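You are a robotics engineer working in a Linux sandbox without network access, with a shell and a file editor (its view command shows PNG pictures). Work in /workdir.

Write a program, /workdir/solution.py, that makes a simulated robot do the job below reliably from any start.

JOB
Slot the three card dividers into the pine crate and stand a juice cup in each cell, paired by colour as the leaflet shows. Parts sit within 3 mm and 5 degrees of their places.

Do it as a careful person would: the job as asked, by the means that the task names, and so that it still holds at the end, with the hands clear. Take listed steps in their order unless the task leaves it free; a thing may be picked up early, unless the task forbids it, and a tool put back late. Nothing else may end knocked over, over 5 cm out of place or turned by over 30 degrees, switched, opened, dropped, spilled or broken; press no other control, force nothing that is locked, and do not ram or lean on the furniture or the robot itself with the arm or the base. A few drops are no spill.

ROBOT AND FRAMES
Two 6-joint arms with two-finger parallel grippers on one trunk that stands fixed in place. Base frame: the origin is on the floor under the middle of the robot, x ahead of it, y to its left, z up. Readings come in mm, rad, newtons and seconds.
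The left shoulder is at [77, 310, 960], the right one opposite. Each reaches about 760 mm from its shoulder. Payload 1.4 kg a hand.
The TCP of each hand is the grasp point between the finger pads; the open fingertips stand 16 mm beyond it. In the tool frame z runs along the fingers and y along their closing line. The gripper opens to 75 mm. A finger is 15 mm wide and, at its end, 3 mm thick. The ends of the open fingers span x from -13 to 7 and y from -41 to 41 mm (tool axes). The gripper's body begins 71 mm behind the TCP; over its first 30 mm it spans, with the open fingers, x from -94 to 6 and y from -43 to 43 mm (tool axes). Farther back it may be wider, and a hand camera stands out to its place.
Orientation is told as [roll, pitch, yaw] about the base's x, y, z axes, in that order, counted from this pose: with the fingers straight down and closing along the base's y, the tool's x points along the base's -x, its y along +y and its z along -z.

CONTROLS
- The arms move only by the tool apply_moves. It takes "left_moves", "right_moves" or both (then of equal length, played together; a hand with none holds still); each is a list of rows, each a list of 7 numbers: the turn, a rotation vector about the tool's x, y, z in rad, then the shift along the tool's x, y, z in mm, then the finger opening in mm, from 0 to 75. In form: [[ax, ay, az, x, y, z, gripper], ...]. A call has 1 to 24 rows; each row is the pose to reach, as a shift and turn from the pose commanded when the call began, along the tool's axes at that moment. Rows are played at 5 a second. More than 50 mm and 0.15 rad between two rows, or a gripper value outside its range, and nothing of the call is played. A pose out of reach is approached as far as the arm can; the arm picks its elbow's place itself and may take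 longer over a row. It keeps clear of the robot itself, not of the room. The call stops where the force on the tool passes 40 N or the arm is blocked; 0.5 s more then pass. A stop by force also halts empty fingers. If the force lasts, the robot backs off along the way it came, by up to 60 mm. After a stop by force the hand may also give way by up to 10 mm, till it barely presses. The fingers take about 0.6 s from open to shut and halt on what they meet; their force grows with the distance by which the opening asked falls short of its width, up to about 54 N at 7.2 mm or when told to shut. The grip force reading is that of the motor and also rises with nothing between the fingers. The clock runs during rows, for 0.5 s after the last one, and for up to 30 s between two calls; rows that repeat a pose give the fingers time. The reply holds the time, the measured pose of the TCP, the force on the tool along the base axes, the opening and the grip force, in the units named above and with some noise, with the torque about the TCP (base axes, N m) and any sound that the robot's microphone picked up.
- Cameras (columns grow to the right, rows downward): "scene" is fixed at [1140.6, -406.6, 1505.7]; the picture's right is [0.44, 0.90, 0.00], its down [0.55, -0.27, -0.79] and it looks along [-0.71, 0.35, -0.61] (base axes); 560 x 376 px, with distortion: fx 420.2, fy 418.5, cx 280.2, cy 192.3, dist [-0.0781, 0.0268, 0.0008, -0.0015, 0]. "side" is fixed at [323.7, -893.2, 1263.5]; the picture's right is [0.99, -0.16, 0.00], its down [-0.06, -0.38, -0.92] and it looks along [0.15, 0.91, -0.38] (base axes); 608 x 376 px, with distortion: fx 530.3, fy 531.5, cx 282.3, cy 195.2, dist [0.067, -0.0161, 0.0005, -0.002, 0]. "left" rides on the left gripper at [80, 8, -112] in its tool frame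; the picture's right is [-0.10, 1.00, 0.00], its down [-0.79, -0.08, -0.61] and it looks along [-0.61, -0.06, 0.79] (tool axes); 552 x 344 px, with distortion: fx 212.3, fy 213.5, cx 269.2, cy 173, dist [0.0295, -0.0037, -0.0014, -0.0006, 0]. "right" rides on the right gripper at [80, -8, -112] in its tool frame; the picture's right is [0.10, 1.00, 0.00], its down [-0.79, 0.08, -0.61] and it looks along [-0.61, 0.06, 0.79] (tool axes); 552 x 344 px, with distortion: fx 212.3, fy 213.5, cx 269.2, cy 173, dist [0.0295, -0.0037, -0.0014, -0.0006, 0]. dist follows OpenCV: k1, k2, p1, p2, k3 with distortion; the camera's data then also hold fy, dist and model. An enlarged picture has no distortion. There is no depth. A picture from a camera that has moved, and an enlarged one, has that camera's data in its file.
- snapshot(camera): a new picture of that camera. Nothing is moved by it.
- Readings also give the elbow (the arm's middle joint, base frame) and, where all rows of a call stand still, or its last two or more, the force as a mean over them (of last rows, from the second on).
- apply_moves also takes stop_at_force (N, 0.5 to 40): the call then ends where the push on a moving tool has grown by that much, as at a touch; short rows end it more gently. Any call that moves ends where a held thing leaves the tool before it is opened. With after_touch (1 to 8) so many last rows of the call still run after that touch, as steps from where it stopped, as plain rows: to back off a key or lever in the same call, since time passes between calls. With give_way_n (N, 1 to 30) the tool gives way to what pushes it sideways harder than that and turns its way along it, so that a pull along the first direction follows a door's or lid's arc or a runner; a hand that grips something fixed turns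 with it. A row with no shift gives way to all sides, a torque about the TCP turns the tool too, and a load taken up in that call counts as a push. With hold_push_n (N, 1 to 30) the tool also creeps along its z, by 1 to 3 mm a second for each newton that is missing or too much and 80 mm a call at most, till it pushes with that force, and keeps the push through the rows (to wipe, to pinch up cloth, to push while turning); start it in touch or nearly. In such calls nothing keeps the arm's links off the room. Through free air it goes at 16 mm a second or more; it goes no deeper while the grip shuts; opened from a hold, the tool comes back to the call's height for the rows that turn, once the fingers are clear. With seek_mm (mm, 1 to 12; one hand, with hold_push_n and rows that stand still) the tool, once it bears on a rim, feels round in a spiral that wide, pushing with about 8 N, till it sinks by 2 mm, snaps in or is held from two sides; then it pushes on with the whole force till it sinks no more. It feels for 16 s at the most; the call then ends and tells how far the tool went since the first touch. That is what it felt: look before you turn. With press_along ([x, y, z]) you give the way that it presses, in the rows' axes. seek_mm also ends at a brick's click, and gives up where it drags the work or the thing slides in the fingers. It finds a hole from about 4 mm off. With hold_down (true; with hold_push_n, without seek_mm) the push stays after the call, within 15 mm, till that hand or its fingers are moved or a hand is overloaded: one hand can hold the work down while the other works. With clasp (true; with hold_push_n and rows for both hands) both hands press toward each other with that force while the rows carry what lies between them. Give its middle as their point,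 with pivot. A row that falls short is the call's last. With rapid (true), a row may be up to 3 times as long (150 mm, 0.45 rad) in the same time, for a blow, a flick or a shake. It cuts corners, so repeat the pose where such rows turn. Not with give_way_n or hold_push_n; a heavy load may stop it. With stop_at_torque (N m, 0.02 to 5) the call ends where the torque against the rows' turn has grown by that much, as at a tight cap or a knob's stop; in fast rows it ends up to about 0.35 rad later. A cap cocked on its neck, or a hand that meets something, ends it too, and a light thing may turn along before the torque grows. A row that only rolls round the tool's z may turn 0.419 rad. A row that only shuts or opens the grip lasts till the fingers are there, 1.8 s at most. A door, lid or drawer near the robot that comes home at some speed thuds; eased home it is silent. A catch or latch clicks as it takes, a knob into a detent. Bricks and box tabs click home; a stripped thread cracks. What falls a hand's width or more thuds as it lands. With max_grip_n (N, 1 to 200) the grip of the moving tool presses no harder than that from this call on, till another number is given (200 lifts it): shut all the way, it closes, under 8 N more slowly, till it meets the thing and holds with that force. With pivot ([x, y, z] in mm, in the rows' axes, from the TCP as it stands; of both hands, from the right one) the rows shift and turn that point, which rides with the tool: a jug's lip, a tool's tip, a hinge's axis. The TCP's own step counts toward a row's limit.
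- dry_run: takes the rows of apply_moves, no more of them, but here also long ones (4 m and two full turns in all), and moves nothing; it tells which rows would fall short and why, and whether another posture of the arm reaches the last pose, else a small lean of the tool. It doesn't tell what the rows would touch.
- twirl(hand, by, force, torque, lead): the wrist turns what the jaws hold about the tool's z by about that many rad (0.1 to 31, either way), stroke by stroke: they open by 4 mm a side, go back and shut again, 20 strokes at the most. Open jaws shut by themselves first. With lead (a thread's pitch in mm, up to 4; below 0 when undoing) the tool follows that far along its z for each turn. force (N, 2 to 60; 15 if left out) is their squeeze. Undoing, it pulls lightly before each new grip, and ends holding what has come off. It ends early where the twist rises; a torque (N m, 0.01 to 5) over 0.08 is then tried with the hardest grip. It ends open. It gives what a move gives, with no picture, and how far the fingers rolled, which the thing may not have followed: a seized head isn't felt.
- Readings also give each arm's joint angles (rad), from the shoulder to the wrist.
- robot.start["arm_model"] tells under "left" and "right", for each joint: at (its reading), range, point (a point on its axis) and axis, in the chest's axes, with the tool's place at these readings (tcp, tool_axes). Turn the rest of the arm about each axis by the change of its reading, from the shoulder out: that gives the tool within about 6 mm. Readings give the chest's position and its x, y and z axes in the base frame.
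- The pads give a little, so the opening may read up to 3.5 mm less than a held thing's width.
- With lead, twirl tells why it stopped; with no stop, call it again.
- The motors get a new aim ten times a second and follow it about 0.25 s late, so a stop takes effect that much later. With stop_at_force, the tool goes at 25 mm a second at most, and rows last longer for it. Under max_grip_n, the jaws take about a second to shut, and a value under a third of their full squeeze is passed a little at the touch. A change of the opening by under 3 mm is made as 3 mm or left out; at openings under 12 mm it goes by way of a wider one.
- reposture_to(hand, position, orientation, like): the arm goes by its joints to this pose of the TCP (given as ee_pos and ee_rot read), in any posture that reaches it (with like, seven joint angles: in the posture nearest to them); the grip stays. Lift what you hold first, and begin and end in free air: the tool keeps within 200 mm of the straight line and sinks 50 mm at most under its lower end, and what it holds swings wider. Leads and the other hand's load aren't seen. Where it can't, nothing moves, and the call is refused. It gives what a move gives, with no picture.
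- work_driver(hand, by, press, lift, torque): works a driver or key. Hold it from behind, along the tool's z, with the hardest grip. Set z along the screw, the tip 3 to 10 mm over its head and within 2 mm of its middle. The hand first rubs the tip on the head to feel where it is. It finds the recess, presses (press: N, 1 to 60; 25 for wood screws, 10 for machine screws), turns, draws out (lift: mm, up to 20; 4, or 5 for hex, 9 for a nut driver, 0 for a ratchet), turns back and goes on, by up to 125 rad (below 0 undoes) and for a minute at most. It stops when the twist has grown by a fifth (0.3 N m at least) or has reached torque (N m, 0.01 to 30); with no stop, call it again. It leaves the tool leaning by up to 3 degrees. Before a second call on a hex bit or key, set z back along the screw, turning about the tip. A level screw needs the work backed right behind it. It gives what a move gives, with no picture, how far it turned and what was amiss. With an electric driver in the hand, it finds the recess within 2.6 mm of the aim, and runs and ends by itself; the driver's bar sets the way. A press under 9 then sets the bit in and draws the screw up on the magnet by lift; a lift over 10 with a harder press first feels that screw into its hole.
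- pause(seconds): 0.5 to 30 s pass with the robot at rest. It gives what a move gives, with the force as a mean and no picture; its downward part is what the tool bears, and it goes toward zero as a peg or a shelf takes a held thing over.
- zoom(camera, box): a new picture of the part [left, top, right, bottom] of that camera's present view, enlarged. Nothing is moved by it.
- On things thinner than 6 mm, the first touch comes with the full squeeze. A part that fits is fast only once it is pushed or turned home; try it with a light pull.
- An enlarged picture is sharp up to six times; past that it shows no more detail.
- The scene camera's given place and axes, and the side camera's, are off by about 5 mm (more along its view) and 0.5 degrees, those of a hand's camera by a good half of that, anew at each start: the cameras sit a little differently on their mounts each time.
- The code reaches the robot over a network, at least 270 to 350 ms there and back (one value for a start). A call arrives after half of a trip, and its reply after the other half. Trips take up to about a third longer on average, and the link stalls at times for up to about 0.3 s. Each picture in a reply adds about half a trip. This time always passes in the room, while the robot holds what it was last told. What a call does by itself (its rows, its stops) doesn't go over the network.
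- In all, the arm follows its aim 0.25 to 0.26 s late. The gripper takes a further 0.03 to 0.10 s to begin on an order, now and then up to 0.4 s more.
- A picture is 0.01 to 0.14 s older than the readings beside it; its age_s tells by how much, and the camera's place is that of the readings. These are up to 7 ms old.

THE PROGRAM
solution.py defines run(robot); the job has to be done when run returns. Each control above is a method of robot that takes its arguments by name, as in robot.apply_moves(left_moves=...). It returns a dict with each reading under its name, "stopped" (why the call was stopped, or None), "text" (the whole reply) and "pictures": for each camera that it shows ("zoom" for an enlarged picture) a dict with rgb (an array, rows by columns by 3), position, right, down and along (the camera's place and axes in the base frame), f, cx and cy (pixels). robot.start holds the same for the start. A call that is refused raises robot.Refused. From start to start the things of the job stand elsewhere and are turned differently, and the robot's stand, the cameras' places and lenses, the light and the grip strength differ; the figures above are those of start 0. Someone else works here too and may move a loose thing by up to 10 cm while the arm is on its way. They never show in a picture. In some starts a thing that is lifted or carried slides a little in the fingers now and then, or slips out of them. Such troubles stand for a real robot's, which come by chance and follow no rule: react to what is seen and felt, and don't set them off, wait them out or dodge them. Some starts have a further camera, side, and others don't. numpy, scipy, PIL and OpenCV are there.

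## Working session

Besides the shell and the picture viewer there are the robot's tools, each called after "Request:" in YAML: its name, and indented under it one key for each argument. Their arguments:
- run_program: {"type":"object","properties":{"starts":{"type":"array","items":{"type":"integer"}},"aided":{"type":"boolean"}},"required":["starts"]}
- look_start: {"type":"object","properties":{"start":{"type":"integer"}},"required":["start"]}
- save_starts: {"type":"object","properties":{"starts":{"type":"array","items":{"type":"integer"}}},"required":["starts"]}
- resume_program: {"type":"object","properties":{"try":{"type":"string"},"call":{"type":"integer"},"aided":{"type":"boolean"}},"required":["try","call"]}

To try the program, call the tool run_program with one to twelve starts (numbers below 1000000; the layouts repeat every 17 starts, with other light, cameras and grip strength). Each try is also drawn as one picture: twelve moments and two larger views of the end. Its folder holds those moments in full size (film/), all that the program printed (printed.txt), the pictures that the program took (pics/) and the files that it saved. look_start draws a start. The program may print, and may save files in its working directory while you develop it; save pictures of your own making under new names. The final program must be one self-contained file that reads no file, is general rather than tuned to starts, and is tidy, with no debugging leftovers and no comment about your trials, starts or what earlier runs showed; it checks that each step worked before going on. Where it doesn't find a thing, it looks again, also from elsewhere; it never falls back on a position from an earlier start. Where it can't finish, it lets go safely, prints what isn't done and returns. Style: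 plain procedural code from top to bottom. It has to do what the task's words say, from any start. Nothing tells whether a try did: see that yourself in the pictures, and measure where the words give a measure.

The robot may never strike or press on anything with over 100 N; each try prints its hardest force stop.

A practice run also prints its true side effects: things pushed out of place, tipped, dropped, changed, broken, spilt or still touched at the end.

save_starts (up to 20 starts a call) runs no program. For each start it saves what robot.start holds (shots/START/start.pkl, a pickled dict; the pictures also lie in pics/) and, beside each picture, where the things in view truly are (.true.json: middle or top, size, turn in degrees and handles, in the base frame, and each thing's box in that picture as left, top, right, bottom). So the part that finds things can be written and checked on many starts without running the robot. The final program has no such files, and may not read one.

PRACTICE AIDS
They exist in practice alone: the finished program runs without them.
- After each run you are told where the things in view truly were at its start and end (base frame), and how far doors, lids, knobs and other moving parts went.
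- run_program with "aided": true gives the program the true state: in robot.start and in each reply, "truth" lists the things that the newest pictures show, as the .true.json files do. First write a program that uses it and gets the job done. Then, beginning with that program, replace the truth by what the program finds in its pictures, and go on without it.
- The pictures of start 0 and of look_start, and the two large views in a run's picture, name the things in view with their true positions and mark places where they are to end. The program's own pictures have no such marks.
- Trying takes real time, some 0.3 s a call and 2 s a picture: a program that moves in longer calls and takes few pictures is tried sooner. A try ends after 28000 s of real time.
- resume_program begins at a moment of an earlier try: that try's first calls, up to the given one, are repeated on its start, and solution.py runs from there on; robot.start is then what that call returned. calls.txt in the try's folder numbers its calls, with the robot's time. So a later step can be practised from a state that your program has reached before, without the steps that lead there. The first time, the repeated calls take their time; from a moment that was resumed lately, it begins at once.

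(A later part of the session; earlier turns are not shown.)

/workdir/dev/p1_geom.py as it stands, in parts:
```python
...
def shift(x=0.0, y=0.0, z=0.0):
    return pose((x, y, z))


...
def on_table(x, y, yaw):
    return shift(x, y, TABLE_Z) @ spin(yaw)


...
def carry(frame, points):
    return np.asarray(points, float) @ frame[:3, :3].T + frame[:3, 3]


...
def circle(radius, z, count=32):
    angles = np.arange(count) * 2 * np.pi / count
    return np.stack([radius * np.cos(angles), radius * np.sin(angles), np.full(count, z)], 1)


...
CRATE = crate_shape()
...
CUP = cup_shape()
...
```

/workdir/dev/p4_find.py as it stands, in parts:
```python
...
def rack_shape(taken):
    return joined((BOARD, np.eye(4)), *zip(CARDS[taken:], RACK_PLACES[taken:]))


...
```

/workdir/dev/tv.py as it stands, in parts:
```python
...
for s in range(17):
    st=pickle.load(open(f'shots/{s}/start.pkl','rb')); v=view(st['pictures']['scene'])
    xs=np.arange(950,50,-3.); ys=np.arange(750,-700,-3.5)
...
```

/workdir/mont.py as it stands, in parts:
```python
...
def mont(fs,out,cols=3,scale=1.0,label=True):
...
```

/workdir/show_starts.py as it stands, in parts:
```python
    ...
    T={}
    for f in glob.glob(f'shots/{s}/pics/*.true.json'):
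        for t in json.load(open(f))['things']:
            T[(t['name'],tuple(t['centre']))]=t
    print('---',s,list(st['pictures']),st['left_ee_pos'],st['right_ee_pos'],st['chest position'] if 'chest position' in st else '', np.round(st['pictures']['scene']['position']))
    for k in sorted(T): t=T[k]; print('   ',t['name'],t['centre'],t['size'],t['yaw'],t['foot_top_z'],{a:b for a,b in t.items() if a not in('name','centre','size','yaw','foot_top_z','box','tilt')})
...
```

```bash
cd /workdir && cat dev/p2_vis.py
```

```text
# ---------------------------------------------------------------- pictures

def make_view(picture):
    """An undistorted picture with its camera; 'free' marks the pixels that show the room."""
    focal = np.array([picture["f"], picture.get("fy", picture["f"])], float)
    centre = np.array([picture["cx"], picture["cy"]], float) - 0.5
    rgb = np.ascontiguousarray(picture["rgb"])
    free = np.ones(rgb.shape[:2], np.uint8)
    if picture.get("dist") is not None:
        lens = np.array([[focal[0], 0, centre[0]], [0, focal[1], centre[1]], [0, 0, 1]])
        grid = cv2.initUndistortRectifyMap(lens, np.array(picture["dist"], float), None, lens,
                                           rgb.shape[1::-1], cv2.CV_32FC1)
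        rgb = cv2.remap(rgb, *grid, cv2.INTER_CUBIC, borderMode=cv2.BORDER_REPLICATE)
        free = cv2.remap(free, *grid, cv2.INTER_NEAREST)
    free = cv2.erode(free, np.ones((7, 7), np.uint8), borderValue=0)
    axes = Rotation.from_matrix(np.array([picture["right"], picture["down"], picture["along"]]).T)
    return dict(rgb=rgb, focal=focal, centre=centre, pose=pose(picture["position"], axes.as_matrix()),
                log=cv2.GaussianBlur(np.log(rgb.astype(np.float32) + 20), (0, 0), 0.7),
                inside=free > 0, free=free > 0, own=[])


def pixels(view, in_camera):
    return in_camera[..., :2] / np.maximum(in_camera[..., 2:], 1.0) * view["focal"] + view["centre"]


def pixels_of(view, points):
    return pixels(view, carry(inverse(view["pose"]), points))


def look_up(image, spots, layer=None):
    column = np.clip(np.rint(spots[..., 0]), 0, image.shape[-1] - 1).astype(int)
    row = np.clip(np.rint(spots[..., 1]), 0, image.shape[-2] - 1).astype(int)
    return image[row, column] if layer is None else image[layer, row, column]


def block_out(view, hulls):
    """Notes things that ride with the camera; the hulls are given in the view's frame."""
    covered = np.zeros(view["free"].shape, np.uint8)
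    for hull in hulls:
        in_camera = carry(inverse(view["pose"]), hull)
        view["own"].append(solid(in_camera))
        spots = np.clip(pixels(view, in_camera), -20000, 20000).astype(np.int32)
        cv2.fillConvexPoly(covered, cv2.convexHull(spots), 1)
    view["free"] = view["free"] & (covered == 0)


def hidden(points, solids, slack=0.25):
    """Which points (camera frame) lie behind one of the convex solids (camera frame)."""
    planes = np.concatenate(solids)
    starts = np.cumsum([0] + [len(s) for s in solids[:-1]])
    rate = planes[:, :3] @ points.T
    crossing = -(planes[:, 3:] + slack) / np.where(np.abs(rate) < 1e-9, 1e-9, rate)
    enters = np.maximum.reduceat(np.where(rate < 0, crossing, 0), starts)
    leaves = np.minimum.reduceat(np.where(rate >= 0, crossing, 1), starts)
    return (enters < leaves).any(0)


def lines_seen(body, eye):
    if not body.get("round"):
        return body["lines"]
    bearing, away = np.arctan2(eye[1], eye[0]), np.hypot(eye[0], eye[1])
    radius = CUP_FOOT + (CUP_RADIUS - CUP_FOOT) * eye[2] / CUP_HEIGHT
    if away < radius + 2:
        return body["lines"]
    sides = []
    for angle in bearing + np.arccos(radius / away) * np.array([-1, 1]):
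        c, s = np.cos(angle), np.sin(angle)
        sides.append([(CUP_FOOT * c, CUP_FOOT * s, 3), (CUP_RADIUS * c, CUP_RADIUS * s, CUP_HEIGHT - 3)])
    return np.r_[body["lines"], sides]


def outline(view, body, frame, others=(), spacing=10.0):
    """Points along the body's edges that the view shows, with each one's stretch of edge."""
    to_camera = inverse(view["pose"]) @ frame
    lines = lines_seen(body, inverse(to_camera)[:3, 3])
    ends = pixels(view, carry(to_camera, lines))
    counts = np.clip(np.linalg.norm(ends[:, 1] - ends[:, 0], axis=1) / spacing + 0.7, 0, 80).astype(int)
    line = np.repeat(np.arange(len(lines)), counts)
    index = np.arange(len(line)) - np.repeat(np.cumsum(counts) - counts, counts)
    stretch = (lines[line, 1] - lines[line, 0]) / counts[line, None]
    points = lines[line, 0] + stretch * (index[:, None] + 0.5)
    in_camera = carry(to_camera, points)
    keep = (in_camera[:, 2] > 20) & look_up(view["inside"], pixels(view, in_camera))
    solids = list(view["own"])
    for other, place in [(body, frame), *others]:
        from_camera = inverse(place) @ view["pose"]
        solids += [planes @ from_camera for planes in other["solids"]]
    keep[keep] = ~hidden(in_camera[keep], solids)
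    return points[keep], stretch[keep]


def edge_geometry(view, frame, points, stretch):
    """Pixel, stretch in pixels, normal, and the normal motion per unit of the body's twist."""
    to_camera = inverse(view["pose"]) @ frame
    in_camera = carry(to_camera, points)
    spots = pixels(view, in_camera)
    along = pixels(view, carry(to_camera, points + stretch / 2)) \
        - pixels(view, carry(to_camera, points - stretch / 2))
    normal = along[:, ::-1] * (1, -1) / np.maximum(np.linalg.norm(along, axis=1, keepdims=True), 1e-6)
    scaled = normal * view["focal"] / in_camera[:, 2:]
    slope = np.c_[scaled, -(scaled * in_camera[:, :2]).sum(1) / in_camera[:, 2]] @ to_camera[:3, :3]
    return spots, along, normal, np.c_[np.cross(points, slope), slope]


def crispness(fine, broad):
    """How far a colour gradient stands out from its smooth surroundings, from 0 to 1."""
    size = np.sqrt((fine * fine).sum(-1)) + 1e-6
    excess = np.maximum(size - 0.8 * np.maximum((broad * fine).sum(-1), 0) / size, 0)
    return excess / (excess + 0.03), excess


def nearest_edges(view, spots, along, normal, reach):
    """Distance along each normal to the likeliest edge, and that edge's strength."""
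    steps = np.arange(-np.ceil(reach) - 6, np.ceil(reach) + 6.1, 0.5)
    grid = spots[:, None, None] + normal[:, None, None] * steps[None, :, None, None] \
        + along[:, None, None] * np.linspace(-0.36, 0.36, 5)[None, None, :, None]
    grid = grid.astype(np.float32).reshape(len(spots), -1, 2)
    profile = cv2.remap(view["log"], grid[..., 0], grid[..., 1], cv2.INTER_LINEAR,
                        borderMode=cv2.BORDER_REPLICATE).reshape(len(spots), len(steps), 5, 3).mean(2)
    fine = gaussian_filter1d(profile, 1.0, axis=1, order=1) * 2
    strength, size = crispness(fine, gaussian_filter1d(fine, 6.0, axis=1))
    peak = (size >= np.roll(size, 1, 1)) & (size > np.roll(size, -1, 1)) & (np.abs(steps) <= reach + 0.5)
    merit = peak * strength * np.exp(-0.5 * (steps / (0.7 * reach)) ** 2)
    best = np.clip(merit.argmax(1), 1, len(steps) - 2)
    rows = np.arange(len(spots))
    before, at, after = (size[rows, best + k] for k in (-1, 0, 1))
    fraction = np.clip((before - after) / np.minimum(2 * (before - 2 * at + after), -1e-9), -0.5, 0.5)
    return steps[best] + fraction / 2, strength[rows, best] * peak[rows, best]


def refine(views, body, frame, expected, spread, others=(), reaches=(3.0, 2.0, 1.5, 1.0)):
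    """Lays the body's edges on the pictures' edges. Gives the pose, its covariance,
    the match from 0 to 1 and the number of edge points in view."""
    stiffness = np.linalg.inv(spread)
    finest = min(view["focal"][0] for view in views)
    for reach in reaches:
        found = []
        for view in views:
            points, stretch = outline(view, body, frame, others)
            if len(points):
                spots, along, normal, slopes = edge_geometry(view, frame, points, stretch)
                scale = reach * (view["focal"][0] / finest) ** 0.7
                offset, strength = nearest_edges(view, spots, along, normal, scale)
                found.append(np.c_[slopes, offset, strength, np.full(len(points), scale)])
        if not found:
            return dict(pose=expected, spread=spread, match=0.0, count=0)
        found = np.concatenate(found)
        slopes, (offset, strength, scale) = found[:, :6], found[:, 6:].T
        pull = stiffness @ twist_between(frame, expected)
        twist = np.zeros(6)
        for _ in range(5):
            weight = strength ** 2 / (1 + ((offset - slopes @ twist) / (0.45 * scale)) ** 2) ** 2
            twist = np.linalg.solve(slopes.T * weight @ slopes + stiffness, slopes.T * weight @ offset + pull)
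        frame = nudged(frame, twist)
    match = np.mean(strength * np.exp(-0.5 * ((offset - slopes @ twist) / 0.8) ** 2))
    return dict(pose=frame, spread=np.linalg.inv(slopes.T * weight @ slopes + stiffness),
                match=match, count=len(found))


DIRECTIONS = 12


def edge_maps(view, blur):
    """For each edge direction, how near a crisp edge lies to each pixel, less what is usual there."""
    if "edges" not in view:
        across_x = cv2.Sobel(view["log"], cv2.CV_32F, 1, 0, ksize=1) / 2
        across_y = cv2.Sobel(view["log"], cv2.CV_32F, 0, 1, ksize=1) / 2
        x, y = np.meshgrid(np.arange(-5, 6), np.arange(-5, 6))
        view["edges"] = {0: []}
        for angle in np.arange(DIRECTIONS) * np.pi / DIRECTIONS:
            c, s = float(np.cos(angle)), float(np.sin(angle))
            kernel = np.exp(-0.5 * ((c * x + s * y) / 0.5) ** 2 - 0.5 * ((c * y - s * x) / 2.8) ** 2)
            fine = cv2.filter2D(c * across_x + s * across_y, -1, (kernel / kernel.sum()).astype(np.float32))
            view["edges"][0].append(crispness(fine, cv2.GaussianBlur(fine, (0, 0), 2.5))[0] * view["free"])
    if blur not in view["edges"]:
        free = view["free"].astype(np.float32)
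        share = cv2.blur(free, (31, 31)) + 1e-3
        layers = [cv2.GaussianBlur(layer, (0, 0), blur) for layer in view["edges"][0]]
        view["edges"][blur] = np.array([(layer - cv2.blur(layer, (31, 31)) / share) * free for layer in layers]) \
            * max(1.0, blur) ** 0.7
    return view["edges"][blur]


def spots_under(view, frame, twists, points):
    """Pixels of the body's points for each of many twists of its pose."""
    to_camera = inverse(view["pose"]) @ frame
    turns = (to_camera[:3, :3] @ turn(twists[:, :3])).astype(np.float32)
    places = carry(to_camera, twists[:, 3:]).astype(np.float32)
    return pixels(view, points.astype(np.float32) @ turns.transpose(0, 2, 1) + places[:, None])


def locate(views, body, expected, spread, others=(), patches=()):
    """Searches round the expected pose, from broad to fine, and refines the best candidates.
    Patches are (points, map, weight): parts of the body that should lie where the map is high."""
    view = views[0]
    points, stretch = outline(view, body, expected, others, 8.0)
    if len(points) < 12:
        return dict(pose=expected, spread=spread, match=0.0, count=0, colour=0.0)
    chosen = RANDOM.permutation(len(points))[:260]
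    points, stretch = points[chosen], stretch[chosen]
    _, _, normal, slopes = edge_geometry(view, expected, points, stretch)
    layer = np.rint(np.arctan2(normal[:, 1], normal[:, 0]) / np.pi * DIRECTIONS).astype(int) % DIRECTIONS
    stiffness, motion = np.linalg.inv(spread), slopes.T @ slopes / len(points)

    def colour(twists):
        total = np.zeros(len(twists))
        for patch, values, weight in patches:
            total += weight * look_up(values, spots_under(view, expected, twists, patch)).mean(1)
        return total

    def colour_and_prior(twists):
        return colour(twists) - 0.003 * ((twists @ stiffness) * twists).sum(1)

    def merit(twists, blur):
        spots = spots_under(view, expected, twists, points)
        return look_up(edge_maps(view, blur), spots, layer).mean(1) + colour_and_prior(twists)

    def scatter(covariance, count):
        return RANDOM.standard_normal((count, 6)) @ np.linalg.cholesky(covariance).T

    wide = np.sqrt(np.trace(motion @ spread)) > 6
    twists = np.r_[np.zeros((1, 6)), scatter(spread * 1.4, 8000 if wide else 1500)]
    values = merit(twists, 3.0 if wide else 1.6)
    stages = ((160, 3.0, 3.0), (120, 2.2, 1.6), (80, 1.5, 1.6)) if wide else ()
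    for keep, step, blur in stages + ((50, 1.2, 1.6), (40, 0.9, 0.8), (24, 0.6, 0.8)):
        twists = twists[np.argsort(-values)[:keep]]
        for _ in range(2):
            steps = scatter(np.linalg.inv(motion * 4 / step ** 2 + stiffness * 4), keep * 20).reshape(keep, 20, 6)
            steps[:, 0] = 0
            brood = twists[:, None] + steps
            values = merit(brood.reshape(-1, 6), blur).reshape(keep, 20)
            twists, values = brood[np.arange(keep), values.argmax(1)], values.max(1)
    distinct = []
    for twist in twists[np.argsort(-values)]:
        if len(distinct) < 4 and all((twist - t) @ motion @ (twist - t) > 1.5 ** 2 for t in distinct):
            distinct.append(twist)
    results = [refine(views, body, nudged(expected, twist), expected, spread, others, (2.5, 1.8, 1.3, 1.0))
               for twist in distinct]
    twists = np.array([twist_between(expected, fit["pose"]) for fit in results])
    best = int(np.argmax(colour_and_prior(twists) + [fit["match"] for fit in results]))
    return dict(results[best], colour=colour(twists)[best])
```

```bash
cd /workdir && cat dev/p3_arm.py dev/p4_find.py
```

```text
# ---------------------------------------------------------------- arms

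FINGERS_DOWN = np.diag([-1.0, 1.0, -1.0])


def reading(reply, name):
    return pose(reply[name + "_ee_pos"], Rotation.from_euler("xyz", reply[name + "_ee_rot"]).as_matrix() @ FINGERS_DOWN)


def make_arm(robot, name):
    """aim: the pose last commanded. read: the pose that the motors tell. error: from there to
    the true tool, as the pictures last showed it. load: shape and pose (tool frame) of what is held."""
    read = reading(robot.start, name)
    picture = robot.start["pictures"].get(name) or robot.snapshot(camera=name)["pictures"][name]
    camera = make_view(picture)
    return dict(robot=robot, name=name, side=1 if name == "left" else -1, aim=read, read=read,
                error=np.eye(4), jaws=75.0, opening=robot.start[name + "_opening"], force=np.zeros(3),
                load=None, camera=camera, mount=inverse(read) @ camera["pose"])


def tool_of(arm):
    return arm["read"] @ arm["error"]


def reach_left(arm, tool):
    """How far, in about mm, this pose lies within the arm's reach and its joints' ranges."""
    base = np.array([60.0, 300.0 * arm["side"], 960.0])
    wrist = carry(tool, (-44.0, 0.0, -166.3)) - base
    outward = np.r_[wrist[:2], 0] / np.hypot(*wrist[:2])
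    sideways = np.cross(UP, outward)
    swing = tool[:3, 2] @ sideways
    link = (tool[:3, 2] - swing * sideways) / np.sqrt(max(1 - swing ** 2, 1e-6))
    joint = wrist - 74.0 * link
    out, up = joint @ outward - 20.0, joint[2]
    span = np.hypot(out, up)
    forearm = np.arctan2(out, up) + np.arccos(np.clip((span ** 2 + 252.2 ** 2 - 264.0 ** 2) / (504.4 * span), -1, 1))
    pitch = np.arctan2(link @ outward, link[2]) % (2 * np.pi) - forearm - 0.24
    roll = np.arccos(np.clip(-tool[:3, 0] @ np.cross(link, sideways), -1, 1))
    return min(504.0 - span, out - 110.0, 300 * (1.46 - abs(pitch)), 300 * (1.94 - roll), 300 * (0.9 - abs(swing)))


def note(arm, reply):
    name = arm["name"]
    arm["read"] = reading(reply, name)
    arm["opening"] = reply[name + "_opening"]
    arm["force"] = np.array(reply.get(name + "_mean force", reply[name + "_wrist_force"]), float)


def play(arm, aims, rest=2, **options):
    """Runs through these commanded poses. Tells whether the arm got through unstopped."""
    aims = list(aims) + [aims[-1]] * rest
    for first in range(0, len(aims), 24):
        part = aims[first:first + 24]
        rows = [[*map(float, twist_between(arm["aim"], aim)), float(arm["jaws"])] for aim in part]
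        reply = arm["robot"].apply_moves(**{arm["name"] + "_moves": rows}, **options)
        note(arm, reply)
        arm["aim"] = part[-1]
        lag = twist_between(arm["read"], arm["aim"])
        if reply["stopped"] or np.linalg.norm(lag[3:]) > 30 or np.linalg.norm(lag[:3]) > 0.2:
            arm["aim"] = arm["read"]
            return False
    return True


def line_between(start, end, stride):
    twist = twist_between(start, end)
    count = max(1, int(np.ceil(max(np.linalg.norm(twist[3:]) / stride, np.linalg.norm(twist[:3]) / 0.12))))
    return [nudged(start, twist * (k + 1) / count) for k in range(count)]


def eased(start, end, stride):
    """A straight line with a slow beginning and a slow end."""
    twist = twist_between(start, end)
    count = int(np.ceil(1.5 * len(line_between(start, end, stride))))
    shares = (np.arange(count) + 1) / count
    return [nudged(start, twist * share * share * (3 - 2 * share)) for share in shares]


def travel(arm, *goals, stride=36.0, rest=2):
    """Takes the true tool through these poses along straight lines."""
    aims = [arm["aim"]]
    for goal in goals:
        aims += eased(aims[-1], goal @ inverse(arm["error"]), stride)
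    return play(arm, aims[1:], rest)


def step_to(arm, goal, stride=6.0, rest=1):
    """A short move that allows for how far the arm now rests from its command."""
    now, aim = tool_of(arm), arm["aim"]
    aim = pose(aim[:3, 3] + goal[:3, 3] - now[:3, 3], goal[:3, :3] @ now[:3, :3].T @ aim[:3, :3])
    return play(arm, line_between(arm["aim"], aim, stride), rest)


def set_jaws(arm, opening, **options):
    arm["jaws"] = opening
    play(arm, [arm["aim"]], rest=1, **options)


def zoom_box(arm, points, most):
    """The part of the hand camera's picture that holds these points."""
    camera = dict(arm["camera"], pose=tool_of(arm) @ arm["mount"])
    size = np.array(camera["rgb"].shape[1::-1], float)
    spots = np.clip(pixels_of(camera, points), 0, size)
    low, high = spots.min(0), spots.max(0)
    half = size * np.clip(np.max((high - low) / size) * 1.1, 1 / most, 0.8) / 2
    middle = np.clip((low + high) / 2, half, size - half)
    return [int(v) for v in np.r_[middle - half, middle + half]]


def take_view(arm, points=None, most=5.0):
    """A picture from the hand, enlarged round the points if there are any."""
    robot, name = arm["robot"], arm["name"]
    if points is None:
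        view = make_view(robot.snapshot(camera=name)["pictures"][name])
    else:
        view = make_view(robot.zoom(camera=name, box=zoom_box(arm, points, most))["pictures"]["zoom"])
    arm["read"] = view["pose"] @ inverse(arm["mount"])
    view["pose"] = tool_of(arm) @ arm["mount"]
    block_out(view, [carry(tool_of(arm), hull) for hull in gripper_hulls(arm["opening"])])
    return view


# ---------------------------------------------------------------- finding things anywhere on the table

RACK_PLACES = [shift(0, y, BOARD_TOP) for y in (60.0, 0.0, -60.0)]
CARDS = [LONG_CARD, SHORT_CARD, SHORT_CARD]
COLOURS = ("teal", "yellow", "orange")


def ramp(values, low, high):
    return np.clip((values - low) / (high - low), 0, 1)


def colour_maps(view):
    """How well each pixel fits each colour, with the light's cast taken from the table's wood."""
    if "colours" not in view:
        smooth = cv2.GaussianBlur(view["rgb"].astype(np.float32) / 255, (0, 0), 0.7)
        hue, saturation, value = cv2.split(cv2.cvtColor(smooth, cv2.COLOR_RGB2HSV))
        wood = view["free"] & (hue > 22) & (hue < 52) & (saturation > 0.25) & (saturation < 0.68) & (value > 0.4)
        wood[wood.shape[0] * 2 // 3:] = False
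        light = 0.8
        if wood.mean() > 0.03:
            typical = np.median(smooth[wood], axis=0)
            cast = (np.array([1.0, 0.79, 0.48]) * typical[0] / typical) ** (1.0, 0.8, 0.4)
            smooth, light = smooth * cast.astype(np.float32), typical[0]
            hue, saturation, value = cv2.split(cv2.cvtColor(smooth, cv2.COLOR_RGB2HSV))
        hue = wrapped(hue - 60) + 60
        vivid = ramp(saturation, 0.5, 0.68) * ramp(value, 0.06, 0.12)
        maps = dict(red=ramp(hue, -25, -15) * ramp(hue, 13, 7) * ramp(saturation, 0.4, 0.55),
                    orange=ramp(hue, 6, 11) * ramp(hue, 29, 24) * vivid,
                    yellow=ramp(hue, 39, 43) * ramp(hue, 68, 60) * vivid,
                    teal=ramp(hue, 85, 120) * ramp(hue, 215, 200) * ramp(saturation, 0.15, 0.35),
                    grey=ramp(saturation, 0.55, 0.38),
                    dark=ramp(saturation, 0.66, 0.5) * ramp(value / light, 0.8, 0.62))
        view["colours"] = {name: (values * view["free"]).astype(np.float32) for name, values in maps.items()}
        view["colours"]["bright"] = (ramp(value / light, 0.55, 0.75) * view["free"]).astype(np.float32)
    return view["colours"]


def crate_patches(view):
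    red = colour_maps(view)["red"]
    across = np.linspace(-54, 54, 9)
    label = np.r_[corners(across, (-CRATE_Y,), (27, 47)), corners(across, (-CRATE_Y + 3.5,), (CRATE_TOP,))]
    beside = np.r_[corners((-85, -70, 70, 85), (-CRATE_Y,), (30, 48)), corners(across, (-50,), (CRATE_TOP,)),
                   corners(across, (-CRATE_Y - 10,), (0,))]
    return [(label, red, 0.3), (beside, red, -0.3)]


def rack_patches(view):
    maps = colour_maps(view)
    inside = np.r_[corners(np.linspace(-97, 97, 9), (-78, -68), (BOARD_TOP,)),
                   corners((-97, -82, 82, 97), np.linspace(-50, 20, 5), (BOARD_TOP,))]
    outside = np.r_[corners(np.linspace(-97, 97, 7), (-101,), (0,)), corners((-118, 118), np.linspace(-80, 30, 5), (0,))]
    return [(inside, maps["dark"], 0.3), (outside, maps["dark"], -0.2), (outside, maps["bright"], 0.1)]


def cup_patches(view, colour=None):
    """For a cup whose x axis points away from the camera."""
    maps = colour_maps(view)
    paint = maps[colour] if colour else np.max([maps[name] for name in COLOURS], axis=0)
    near = [point for z in (70, 77, 84) for point in circle(CUP_RADIUS, z, 18) if point[0] < -5]
    mouth = np.r_[circle(17, CUP_HEIGHT, 10), circle(8, CUP_HEIGHT, 5)]
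    return [(np.array(near), paint, 0.2), (circle(CUP_RADIUS - 1.3, CUP_HEIGHT, 20), paint, 0.1),
            (mouth, maps["grey"], 0.15), (mouth, paint, -0.15)]


def scan(view, patches, places, height, count, apart):
    """The places (x, y, yaw) at which the patches fit the picture best."""
    twists = np.zeros((len(places), 6))
    twists[:, 2], twists[:, 3:5] = np.radians(places[:, 2]), places[:, :2]
    merit = np.zeros(len(places))
    for first in range(0, len(places), 20000):
        part = slice(first, first + 20000)
        for points, values, weight in patches:
            spots = spots_under(view, shift(z=height), twists[part], points)
            merit[part] += weight * look_up(values, spots).mean(1)
    best = []
    while len(best) < count and merit.max() > 0.1:
        x, y, yaw = places[merit.argmax()]
        best.append(shift(x, y, height) @ spin(yaw))
        merit[np.hypot(places[:, 0] - x, places[:, 1] - y) < apart] = 0
    return best


def table_grid(step, yaws):
    return corners(np.arange(170, 800, step), np.arange(-700, 760, step), yaws)


def sighting_doubt(view, frame, point, yaw):
    """The doubt in a pose when only the direction to one point of the thing is well known."""
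    ray = np.asarray(point) - carry(inverse(frame), view["pose"][:3, 3])
    away = np.linalg.norm(ray)
    return doubt((3, 3, yaw), 0.1, pose(point)) + doubt(0.1, (4, 4, 0.05 * away), pose(point, uprighting(ray / away).T))


def rack_shape(taken):
    return joined((BOARD, np.eye(4)), *zip(CARDS[taken:], RACK_PLACES[taken:]))


def stands_level(view, frame, height):
    """Whether a fitted pose can be that of a thing on the table, given how far the readings may be off."""
    away = np.linalg.norm(frame[:3, 3] - view["pose"][:3, 3])
    return lean_of(frame) < 11 and abs(frame[2, 3] - height) < 18 + 0.11 * away


def spot_flat_thing(view, body, patches, point, yaws, others=()):
    fits = [locate([view], body, frame, sighting_doubt(view, frame, point, 6), others, patches)
            for frame in scan(view, patches, table_grid(8.0, yaws), TABLE_Z, 3, 60)]
    fits = [fit for fit in fits if stands_level(view, fit["pose"], TABLE_Z) and fit["count"] > 25]
    return sorted(fits, key=lambda fit: -fit["match"] - fit["colour"])


def facing_away(view, frame):
    away = frame[:3, 3] - view["pose"][:3, 3]
    return frame @ spin(np.degrees(np.arctan2(away[1], away[0])) - yaw_of(frame))


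def spot_cups(view):
    """Fits of all upright cups in the picture, each with its colour."""
    places = table_grid(4.0, (0,))
    places[:, 2] = np.degrees(np.arctan2(places[:, 1] - view["pose"][1, 3], places[:, 0] - view["pose"][0, 3]))
    frames = scan(view, cup_patches(view), places, TABLE_Z + BOARD_TOP, 12, 42)
    cups = []
    for frame in frames:
        near = pixels_of(view, carry(frame, cup_patches(view)[0][0]))
        colour = max(COLOURS, key=lambda name: look_up(colour_maps(view)[name], near).mean())
        others = [(CUP, other) for other in frames if np.linalg.norm(other[:2, 3] - frame[:2, 3]) > 50]
        fit = locate([view], CUP, frame, sighting_doubt(view, frame, (0, 0, CUP_HEIGHT), 0.1), others,
                     cup_patches(view, colour))
        cups.append(dict(fit, name=colour))
    return cups
```

```bash
cd /workdir && cat dev/tools.py dev/t_find.py dev/e4.py mont.py
```

```text
import sys,json,pickle,glob,time,os
sys.path.insert(0,'/workdir')
from mont import mont
def load_parts(g,*names):
    for n in names: exec(compile(open(f'/workdir/dev/{n}.py').read(),n,'exec'),g)
load_parts(globals(),'p1_geom','p2_vis','p3_arm','p4_find')
np.set_printoptions(suppress=True,precision=2,linewidth=200)
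def loadpic(f):
    p=json.load(open(f[:-4]+'.json')); p['rgb']=cv2.imread(f)[:,:,::-1].copy(); return p
def draw(view,items,im=None,sc=1,col=(255,255,0),spacing=4):
    if im is None: im=cv2.resize(view['rgb'][:,:,::-1].copy(),None,fx=sc,fy=sc,interpolation=cv2.INTER_CUBIC)
    for k,(b,T) in enumerate(items):
        P,_=outline(view,b,T,items[:k]+items[k+1:],spacing)
        for u in (pixels_of(view,carry(T,P))+.5)*sc-.5:
            cv2.circle(im,(int(round(u[0])),int(round(u[1]))),0,col,-1)
    return im
def ray_to(view,u,T,axis,val):
    c=inverse(T)@view['pose']; d=c[:3,:3]@np.r_[(np.array(u)-view['centre'])/view['focal'],1]
    return c[:3,3]+d*(val-c[axis,3])/d[axis]

def relog(v):
    v=dict(v); v.pop('edges',None); v.pop('colours',None); v['log']=cv2.GaussianBlur(np.log(v['rgb'].astype(np.float32)+20),(0,0),0.7); return v
from tools import *
def lev(v,T,z):
    p=carry(v['pose'],(0,-30,130)); return pose(p)@pose(rotation=uprighting(T[:3,2]))@pose(-p)@T
out=[]
for s in range(8):
    d=pickle.load(open(f'runs/006_start{s}/views.pkl','rb')); tr=d['truth']
    G=lambda n:[t for t in tr if t['name']==n]
    c=G('pine cup crate')[0]; b=sorted(G('short divider'),key=lambda t:t['centre'][0])[1]
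    txt=f'{s}: '
    for k,body,pf,pt,t,yaws in [('left',CRATE,crate_patches,(0,-74,40),c,np.arange(-160,-19,8)),('right',CRATE,crate_patches,(0,-74,40),c,np.arange(-160,-19,8)),('left',rack_shape(0),rack_patches,(0,-40,6),b,np.arange(-150,-29,8))]:
        v=relog(d[k]); t0=time.time(); F=spot_flat_thing(v,body,pf(v),pt,yaws)
        if F:
            T=lev(v,F[0]['pose'],740); txt+=f"| {np.round(T[:3,3]-[*t['centre'][:2],740])} {wrapped(yaw_of(T)-t['yaw']):.0f} l{lean_of(F[0]['pose']):.0f} "+' '.join(f"{f['match']:.2f}/{f['colour']:.2f}" for f in F)+' '
        else: txt+='| none '
    print(txt,f'{time.time()-t0:.1f}s')
    for k in('right','Rz'):
        v=relog(d[k]); t0=time.time(); C=spot_cups(v); P=np.array([t['centre'][:2] for t in G('juice cup')])
        print('    ',k,' '.join(f"{f['name'][0]}{np.linalg.norm(P-lev(v,f['pose'],746)[:2,3],axis=1).min():.0f}:{f['match']:.2f}/{f['colour']:.2f}" for f in C),f'{time.time()-t0:.1f}s')
    out.append(draw(v,[(CUP,f['pose']) for f in C]))
mont(out[:6],'v/a.png',3)

import pickle
def run(robot):
    L,R=make_arm(robot,'left'),make_arm(robot,'right')
    T=robot.start['truth']; out=dict(truth=T)
    def keep(k,v): out[k]={a:b for a,b in v.items() if a not in('log',)}
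    for a in (L,R): travel(a,tool_pose(np.r_[a['read'][:2,3],1030]))
    travel(L,tool_pose((265,290,1055),0,22),rest=4); travel(R,tool_pose((265,-230,1055),0,22),rest=4)
    for a in (L,R): keep(a['name'],take_view(a))
    keep('Lz',take_view(L,corners((330,700),(60,620),(760,))))
    keep('Rz',take_view(R,corners((330,700),(-60,-520),(790,))))
    cups=sorted([t['centre'] for t in T if t['name']=='juice cup'])
    c=np.array(cups[0]); travel(R,tool_pose(c+[-10,0,95],0,15),rest=4)
    keep('c1',take_view(R)); keep('c1z',take_view(R,carry(shift(*c),corners((-40,40),(-40,40),(-50,50)))))
    print([ (a['name'],np.round(twist_between(a['aim'],a['read']),2).tolist()) for a in (L,R)])
    pickle.dump(out,open('views.pkl','wb'))
import sys,cv2,numpy as np
def mont(fs,out,cols=3,scale=1.0,label=True):
    ims=[]
    for f in fs:
        im=cv2.imread(f) if isinstance(f,str) else f
        if scale!=1: im=cv2.resize(im,None,fx=scale,fy=scale,interpolation=cv2.INTER_CUBIC if scale>1 else cv2.INTER_AREA)
        if label and isinstance(f,str): cv2.putText(im,f.split('/')[-1][:-4],(3,12),0,0.45,(255,0,255),1)
        ims.append(im)
    H=max(i.shape[0] for i in ims); W=max(i.shape[1] for i in ims)
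    rows=(len(ims)+cols-1)//cols
    M=np.zeros((rows*H,min(cols,len(ims))*W,3),np.uint8)
    for k,im in enumerate(ims): M[k//cols*H:k//cols*H+im.shape[0],k%cols*W:k%cols*W+im.shape[1]]=im
    cv2.imwrite(out,M)
if __name__=='__main__':
    mont(sys.argv[3:],'v/a.png',int(sys.argv[1]),float(sys.argv[2]))
```

View /workdir/start0/pics/000_scene.png

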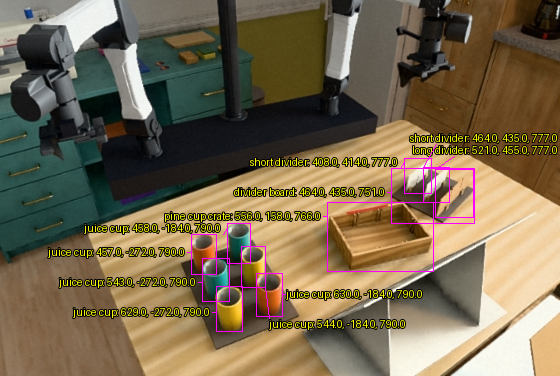

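```bash
cd /workdir && ls runs/006_start0 runs/006_start0/pics && cat shots/0/pics/000_scene.true.json | python3 -c "
import json,sys
d=json.load(sys.stdin)
for t in (d if isinstance(d,list) else d.get('things',d)): print(t)
" | cut -c1-250; python3 mont.py 3 1 runs/006_start0/pics/*left*.png runs/006_start0/pics/*right*.png runs/006_start0/pics/*zoom*.png
```

```text
runs/006_start0:
calls.txt
film
film.png
pics
printed.txt
solution.py
views.pkl

runs/006_start0/pics:
000_left.json
000_left.png
000_right.json
000_right.png
000_scene.json
000_scene.png
000_side.json
000_side.png
006_left.json
006_left.png
007_right.json
007_right.png
008_zoom.json
008_zoom.png
010_zoom.json
010_zoom.png
012_right.json
012_right.png
014_zoom.json
014_zoom.png
{'name': 'pine cup crate', 'centre': [556.0, 158.0, 766.0], 'size': [218.0, 149.0, 52.0], 'yaw': -100.0, 'tilt': 0, 'foot_top_z': [740.0, 792.0], 'box': [327, 202, 433, 271]}
{'name': 'long divider', 'centre': [521.0, 455.0, 777.0], 'size': [202.0, 3.0, 62.0], 'yaw': -70.0, 'tilt': 0, 'foot_top_z': [746.0, 808.0], 'box': [435, 169, 473, 217]}
{'name': 'short divider', 'centre': [408.0, 414.0, 777.0], 'size': [133.0, 3.0, 62.0], 'yaw': -70.0, 'tilt': 0, 'foot_top_z': [746.0, 808.0], 'box': [404, 158, 431, 193]}
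{'name': 'short divider', 'centre': [464.0, 435.0, 777.0], 'size': [133.0, 3.0, 62.0], 'yaw': -70.0, 'tilt': 0, 'foot_top_z': [746.0, 808.0], 'box': [423, 167, 449, 202]}
{'name': 'juice cup', 'centre': [543.0, -272.0, 790.0], 'size': [52.0, 52.0, 88.0], 'yaw': -90.0, 'tilt': 0, 'foot_top_z': [746.0, 834.0], 'box': [202, 258, 229, 301]}
{'name': 'juice cup', 'centre': [458.0, -184.0, 790.0], 'size': [52.0, 52.0, 88.0], 'yaw': -90.0, 'tilt': 0, 'foot_top_z': [746.0, 834.0], 'box': [227, 223, 250, 263]}
{'name': 'juice cup', 'centre': [629.0, -272.0, 790.0], 'size': [52.0, 52.0, 88.0], 'yaw': -90.0, 'tilt': 0, 'foot_top_z': [746.0, 834.0], 'box': [216, 286, 242, 331]}
{'name': 'juice cup', 'centre': [544.0, -184.0, 790.0], 'size': [52.0, 52.0, 88.0], 'yaw': -90.0, 'tilt': 0, 'foot_top_z': [746.0, 834.0], 'box': [241, 246, 265, 287]}
{'name': 'juice cup', 'centre': [457.0, -272.0, 790.0], 'size': [52.0, 52.0, 88.0], 'yaw': -90.0, 'tilt': 0, 'foot_top_z': [746.0, 834.0], 'box': [191, 234, 216, 274]}
{'name': 'juice cup', 'centre': [630.0, -184.0, 790.0], 'size': [52.0, 52.0, 88.0], 'yaw': -90.0, 'tilt': 0, 'foot_top_z': [746.0, 834.0], 'box': [256, 273, 282, 316]}
{'name': 'divider board', 'centre': [464.0, 435.0, 751.0], 'size': [210.0, 170.0, 22.0], 'yaw': -70.0, 'tilt': 0, 'foot_top_z': [740.0, 762.0], 'box': [391, 168, 474, 223]}
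```

View /workdir/v/a.png

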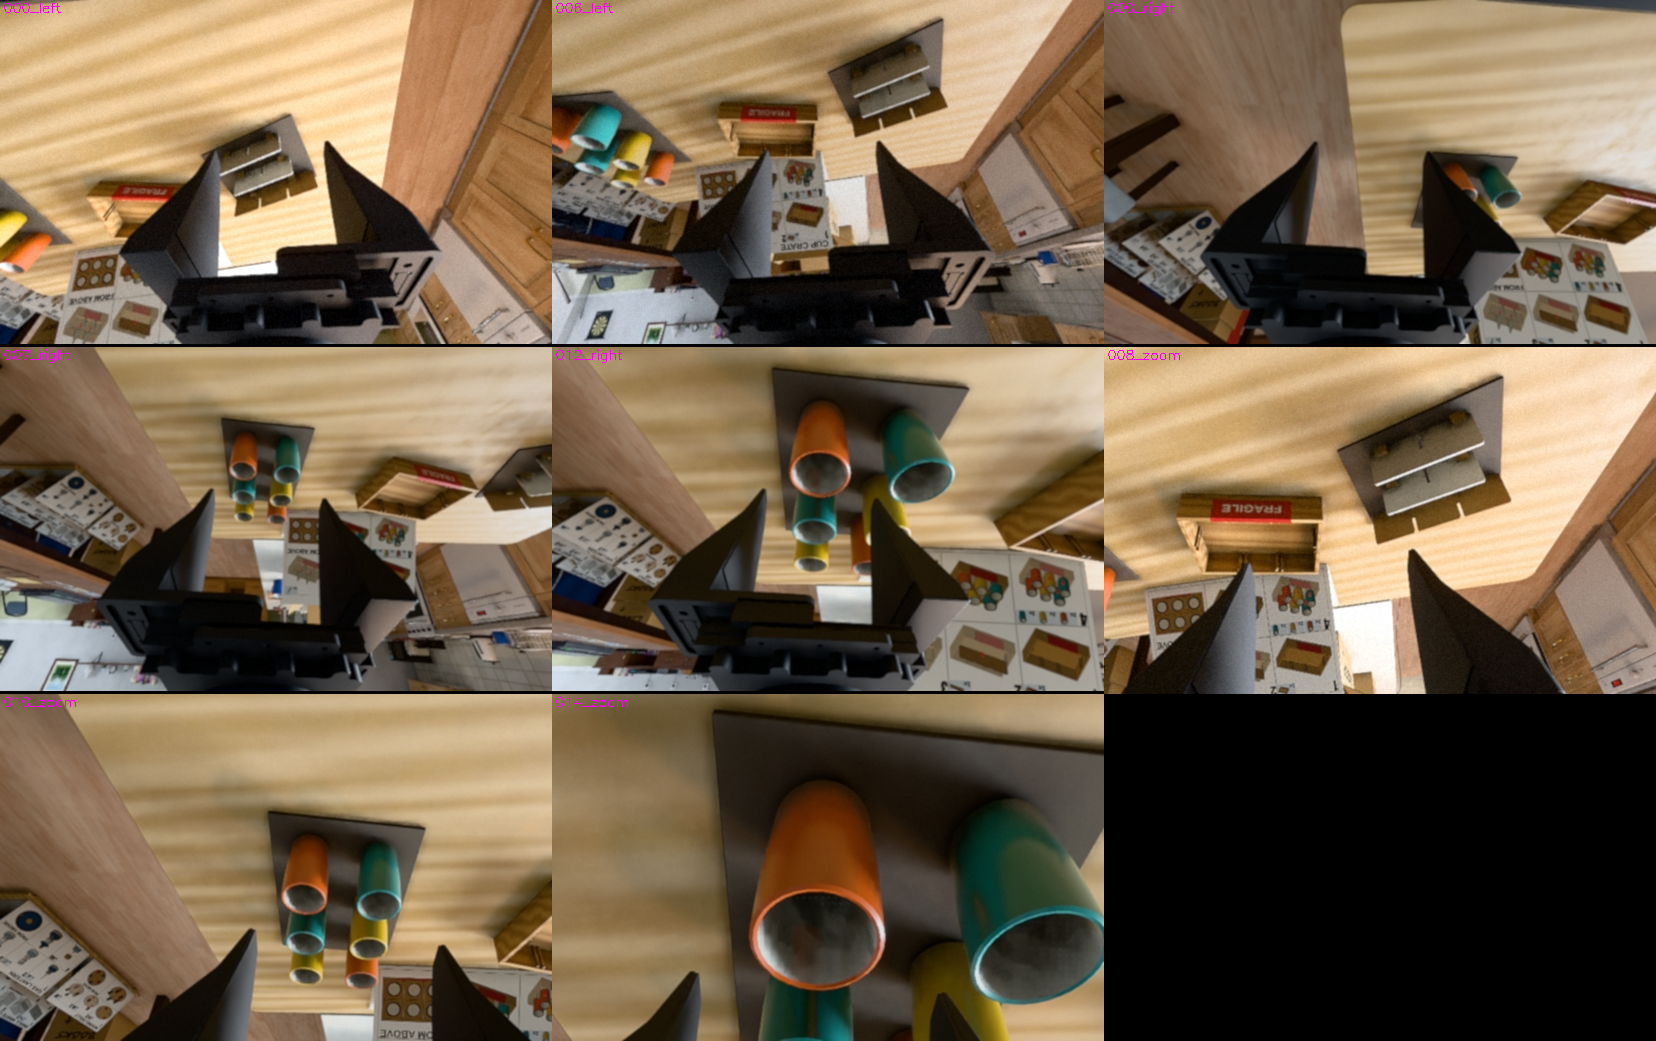

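```bash
cd /workdir && cat > dev/lay.py <<'E'
from tools import *
def layout(s):
    d=pickle.load(open(f'shots/{s}/start.pkl','rb')); T={}
    for f in sorted(glob.glob(f'shots/{s}/pics/*.true.json')):
        j=json.load(open(f)); j=j if isinstance(j,list) else j.get('things')
        for t in j: T[(t['name'],tuple(t['centre']))]=t
    T=list(T.values()); G=lambda n:[t for t in T if t['name']==n]
    c=G('pine cup crate')[0]; b=(G('divider board') or [sorted(G('short divider'),key=lambda t:t['centre'][0])[1]])[0]
    return dict(crate=on_table(*c['centre'][:2],c['yaw']),rack=on_table(*b['centre'][:2],b['yaw']),cups=[shift(*t['centre'][:2],746) for t in G('juice cup')],start=d,T=T)
def top(items,title=''):
    im=np.full((230,380,3),255,np.uint8); P=lambda p:(int(200-p[1]*.3),int(235-p[0]*.3))
    for b,T,col in items:
        for l in carry(T,b['lines']): cv2.line(im,P(l[0]),P(l[1]),col,1)
    for y in(300,-300): cv2.circle(im,P((60,y)),4,(0,0,0),-1); cv2.circle(im,P((60,y)),150,(200,200,200),1)
    cv2.putText(im,title,(5,15),0,.5,(0,0,0)); return im
if __name__=='__main__':
    out=[]
    for s in range(17):
        L=layout(s); rack=rack_shape(0)
        out.append(top([(CRATE,L['crate'],(0,100,200)),(CRATE,on_table(340,0,-90),(0,200,0)),(rack,L['rack'],(0,0,0))]+[(CUP,c,(200,0,0)) for c in L['cups']],str(s)))
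        pc=L['start']['pictures']
        print(s,np.round(pc['scene']['position']),'side' in pc,np.round(L['start']['left_ee_pos']),np.round(L['start']['right_ee_pos']))
    mont(out,'v/a.png',4)
E
python3 dev/lay.py
```

```text
0 [1141. -407. 1506.] True [ 264.  454. 1021.] [ 257. -468. 1024.]
1 [ 204. -536. 1703.] True [ 252.  469. 1020.] [ 270. -454. 1010.]
2 [  46.  888. 2317.] True [301. 390. 967.] [ 200. -520. 1024.]
3 [ 222. -552. 1689.] True [246. 482. 968.] [ 276. -445.  968.]
4 [ 280.  463. 1669.] True [312. 358. 968.] [ 168. -538.  967.]
5 [ 165.  926. 1777.] True [296. 404. 972.] [ 212. -511.  995.]
6 [ 510.  527. 1626.] True [272. -20. 969.] [ 312. -344.  968.]
7 [1201. -417. 1447.] True [298. 395. 967.] [ 205. -516.  968.]
8 [ 215. -682. 1618.] True [293. 414. 967.] [ 218. -504.  968.]
9 [  65. -694. 1983.] True [ 239.  483. 1018.] [ 278. -437.  968.]
10 [ 960.  688. 1540.] True [250. 471. 967.] [ 266. -448.  990.]
11 [ 543.  525. 1661.] True [274.  14. 969.] [ 312. -322. 1007.]
12 [  40.  732. 1899.] True [295. 405. 966.] [ 212. -510. 1011.]
13 [ 832. -640. 1533.] True [351. 184. 969.] [ 264. -459.  968.]
14 [-236.  831. 2228.] True [274.  24. 969.] [ 180. -529.  968.]
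15 [ 121. -495. 1707.] True [266. 459. 966.] [ 256. -467.  967.]
16 [ 389.  732. 1472.] True [274.  -4. 969.] [ 182. -529.  993.]
```

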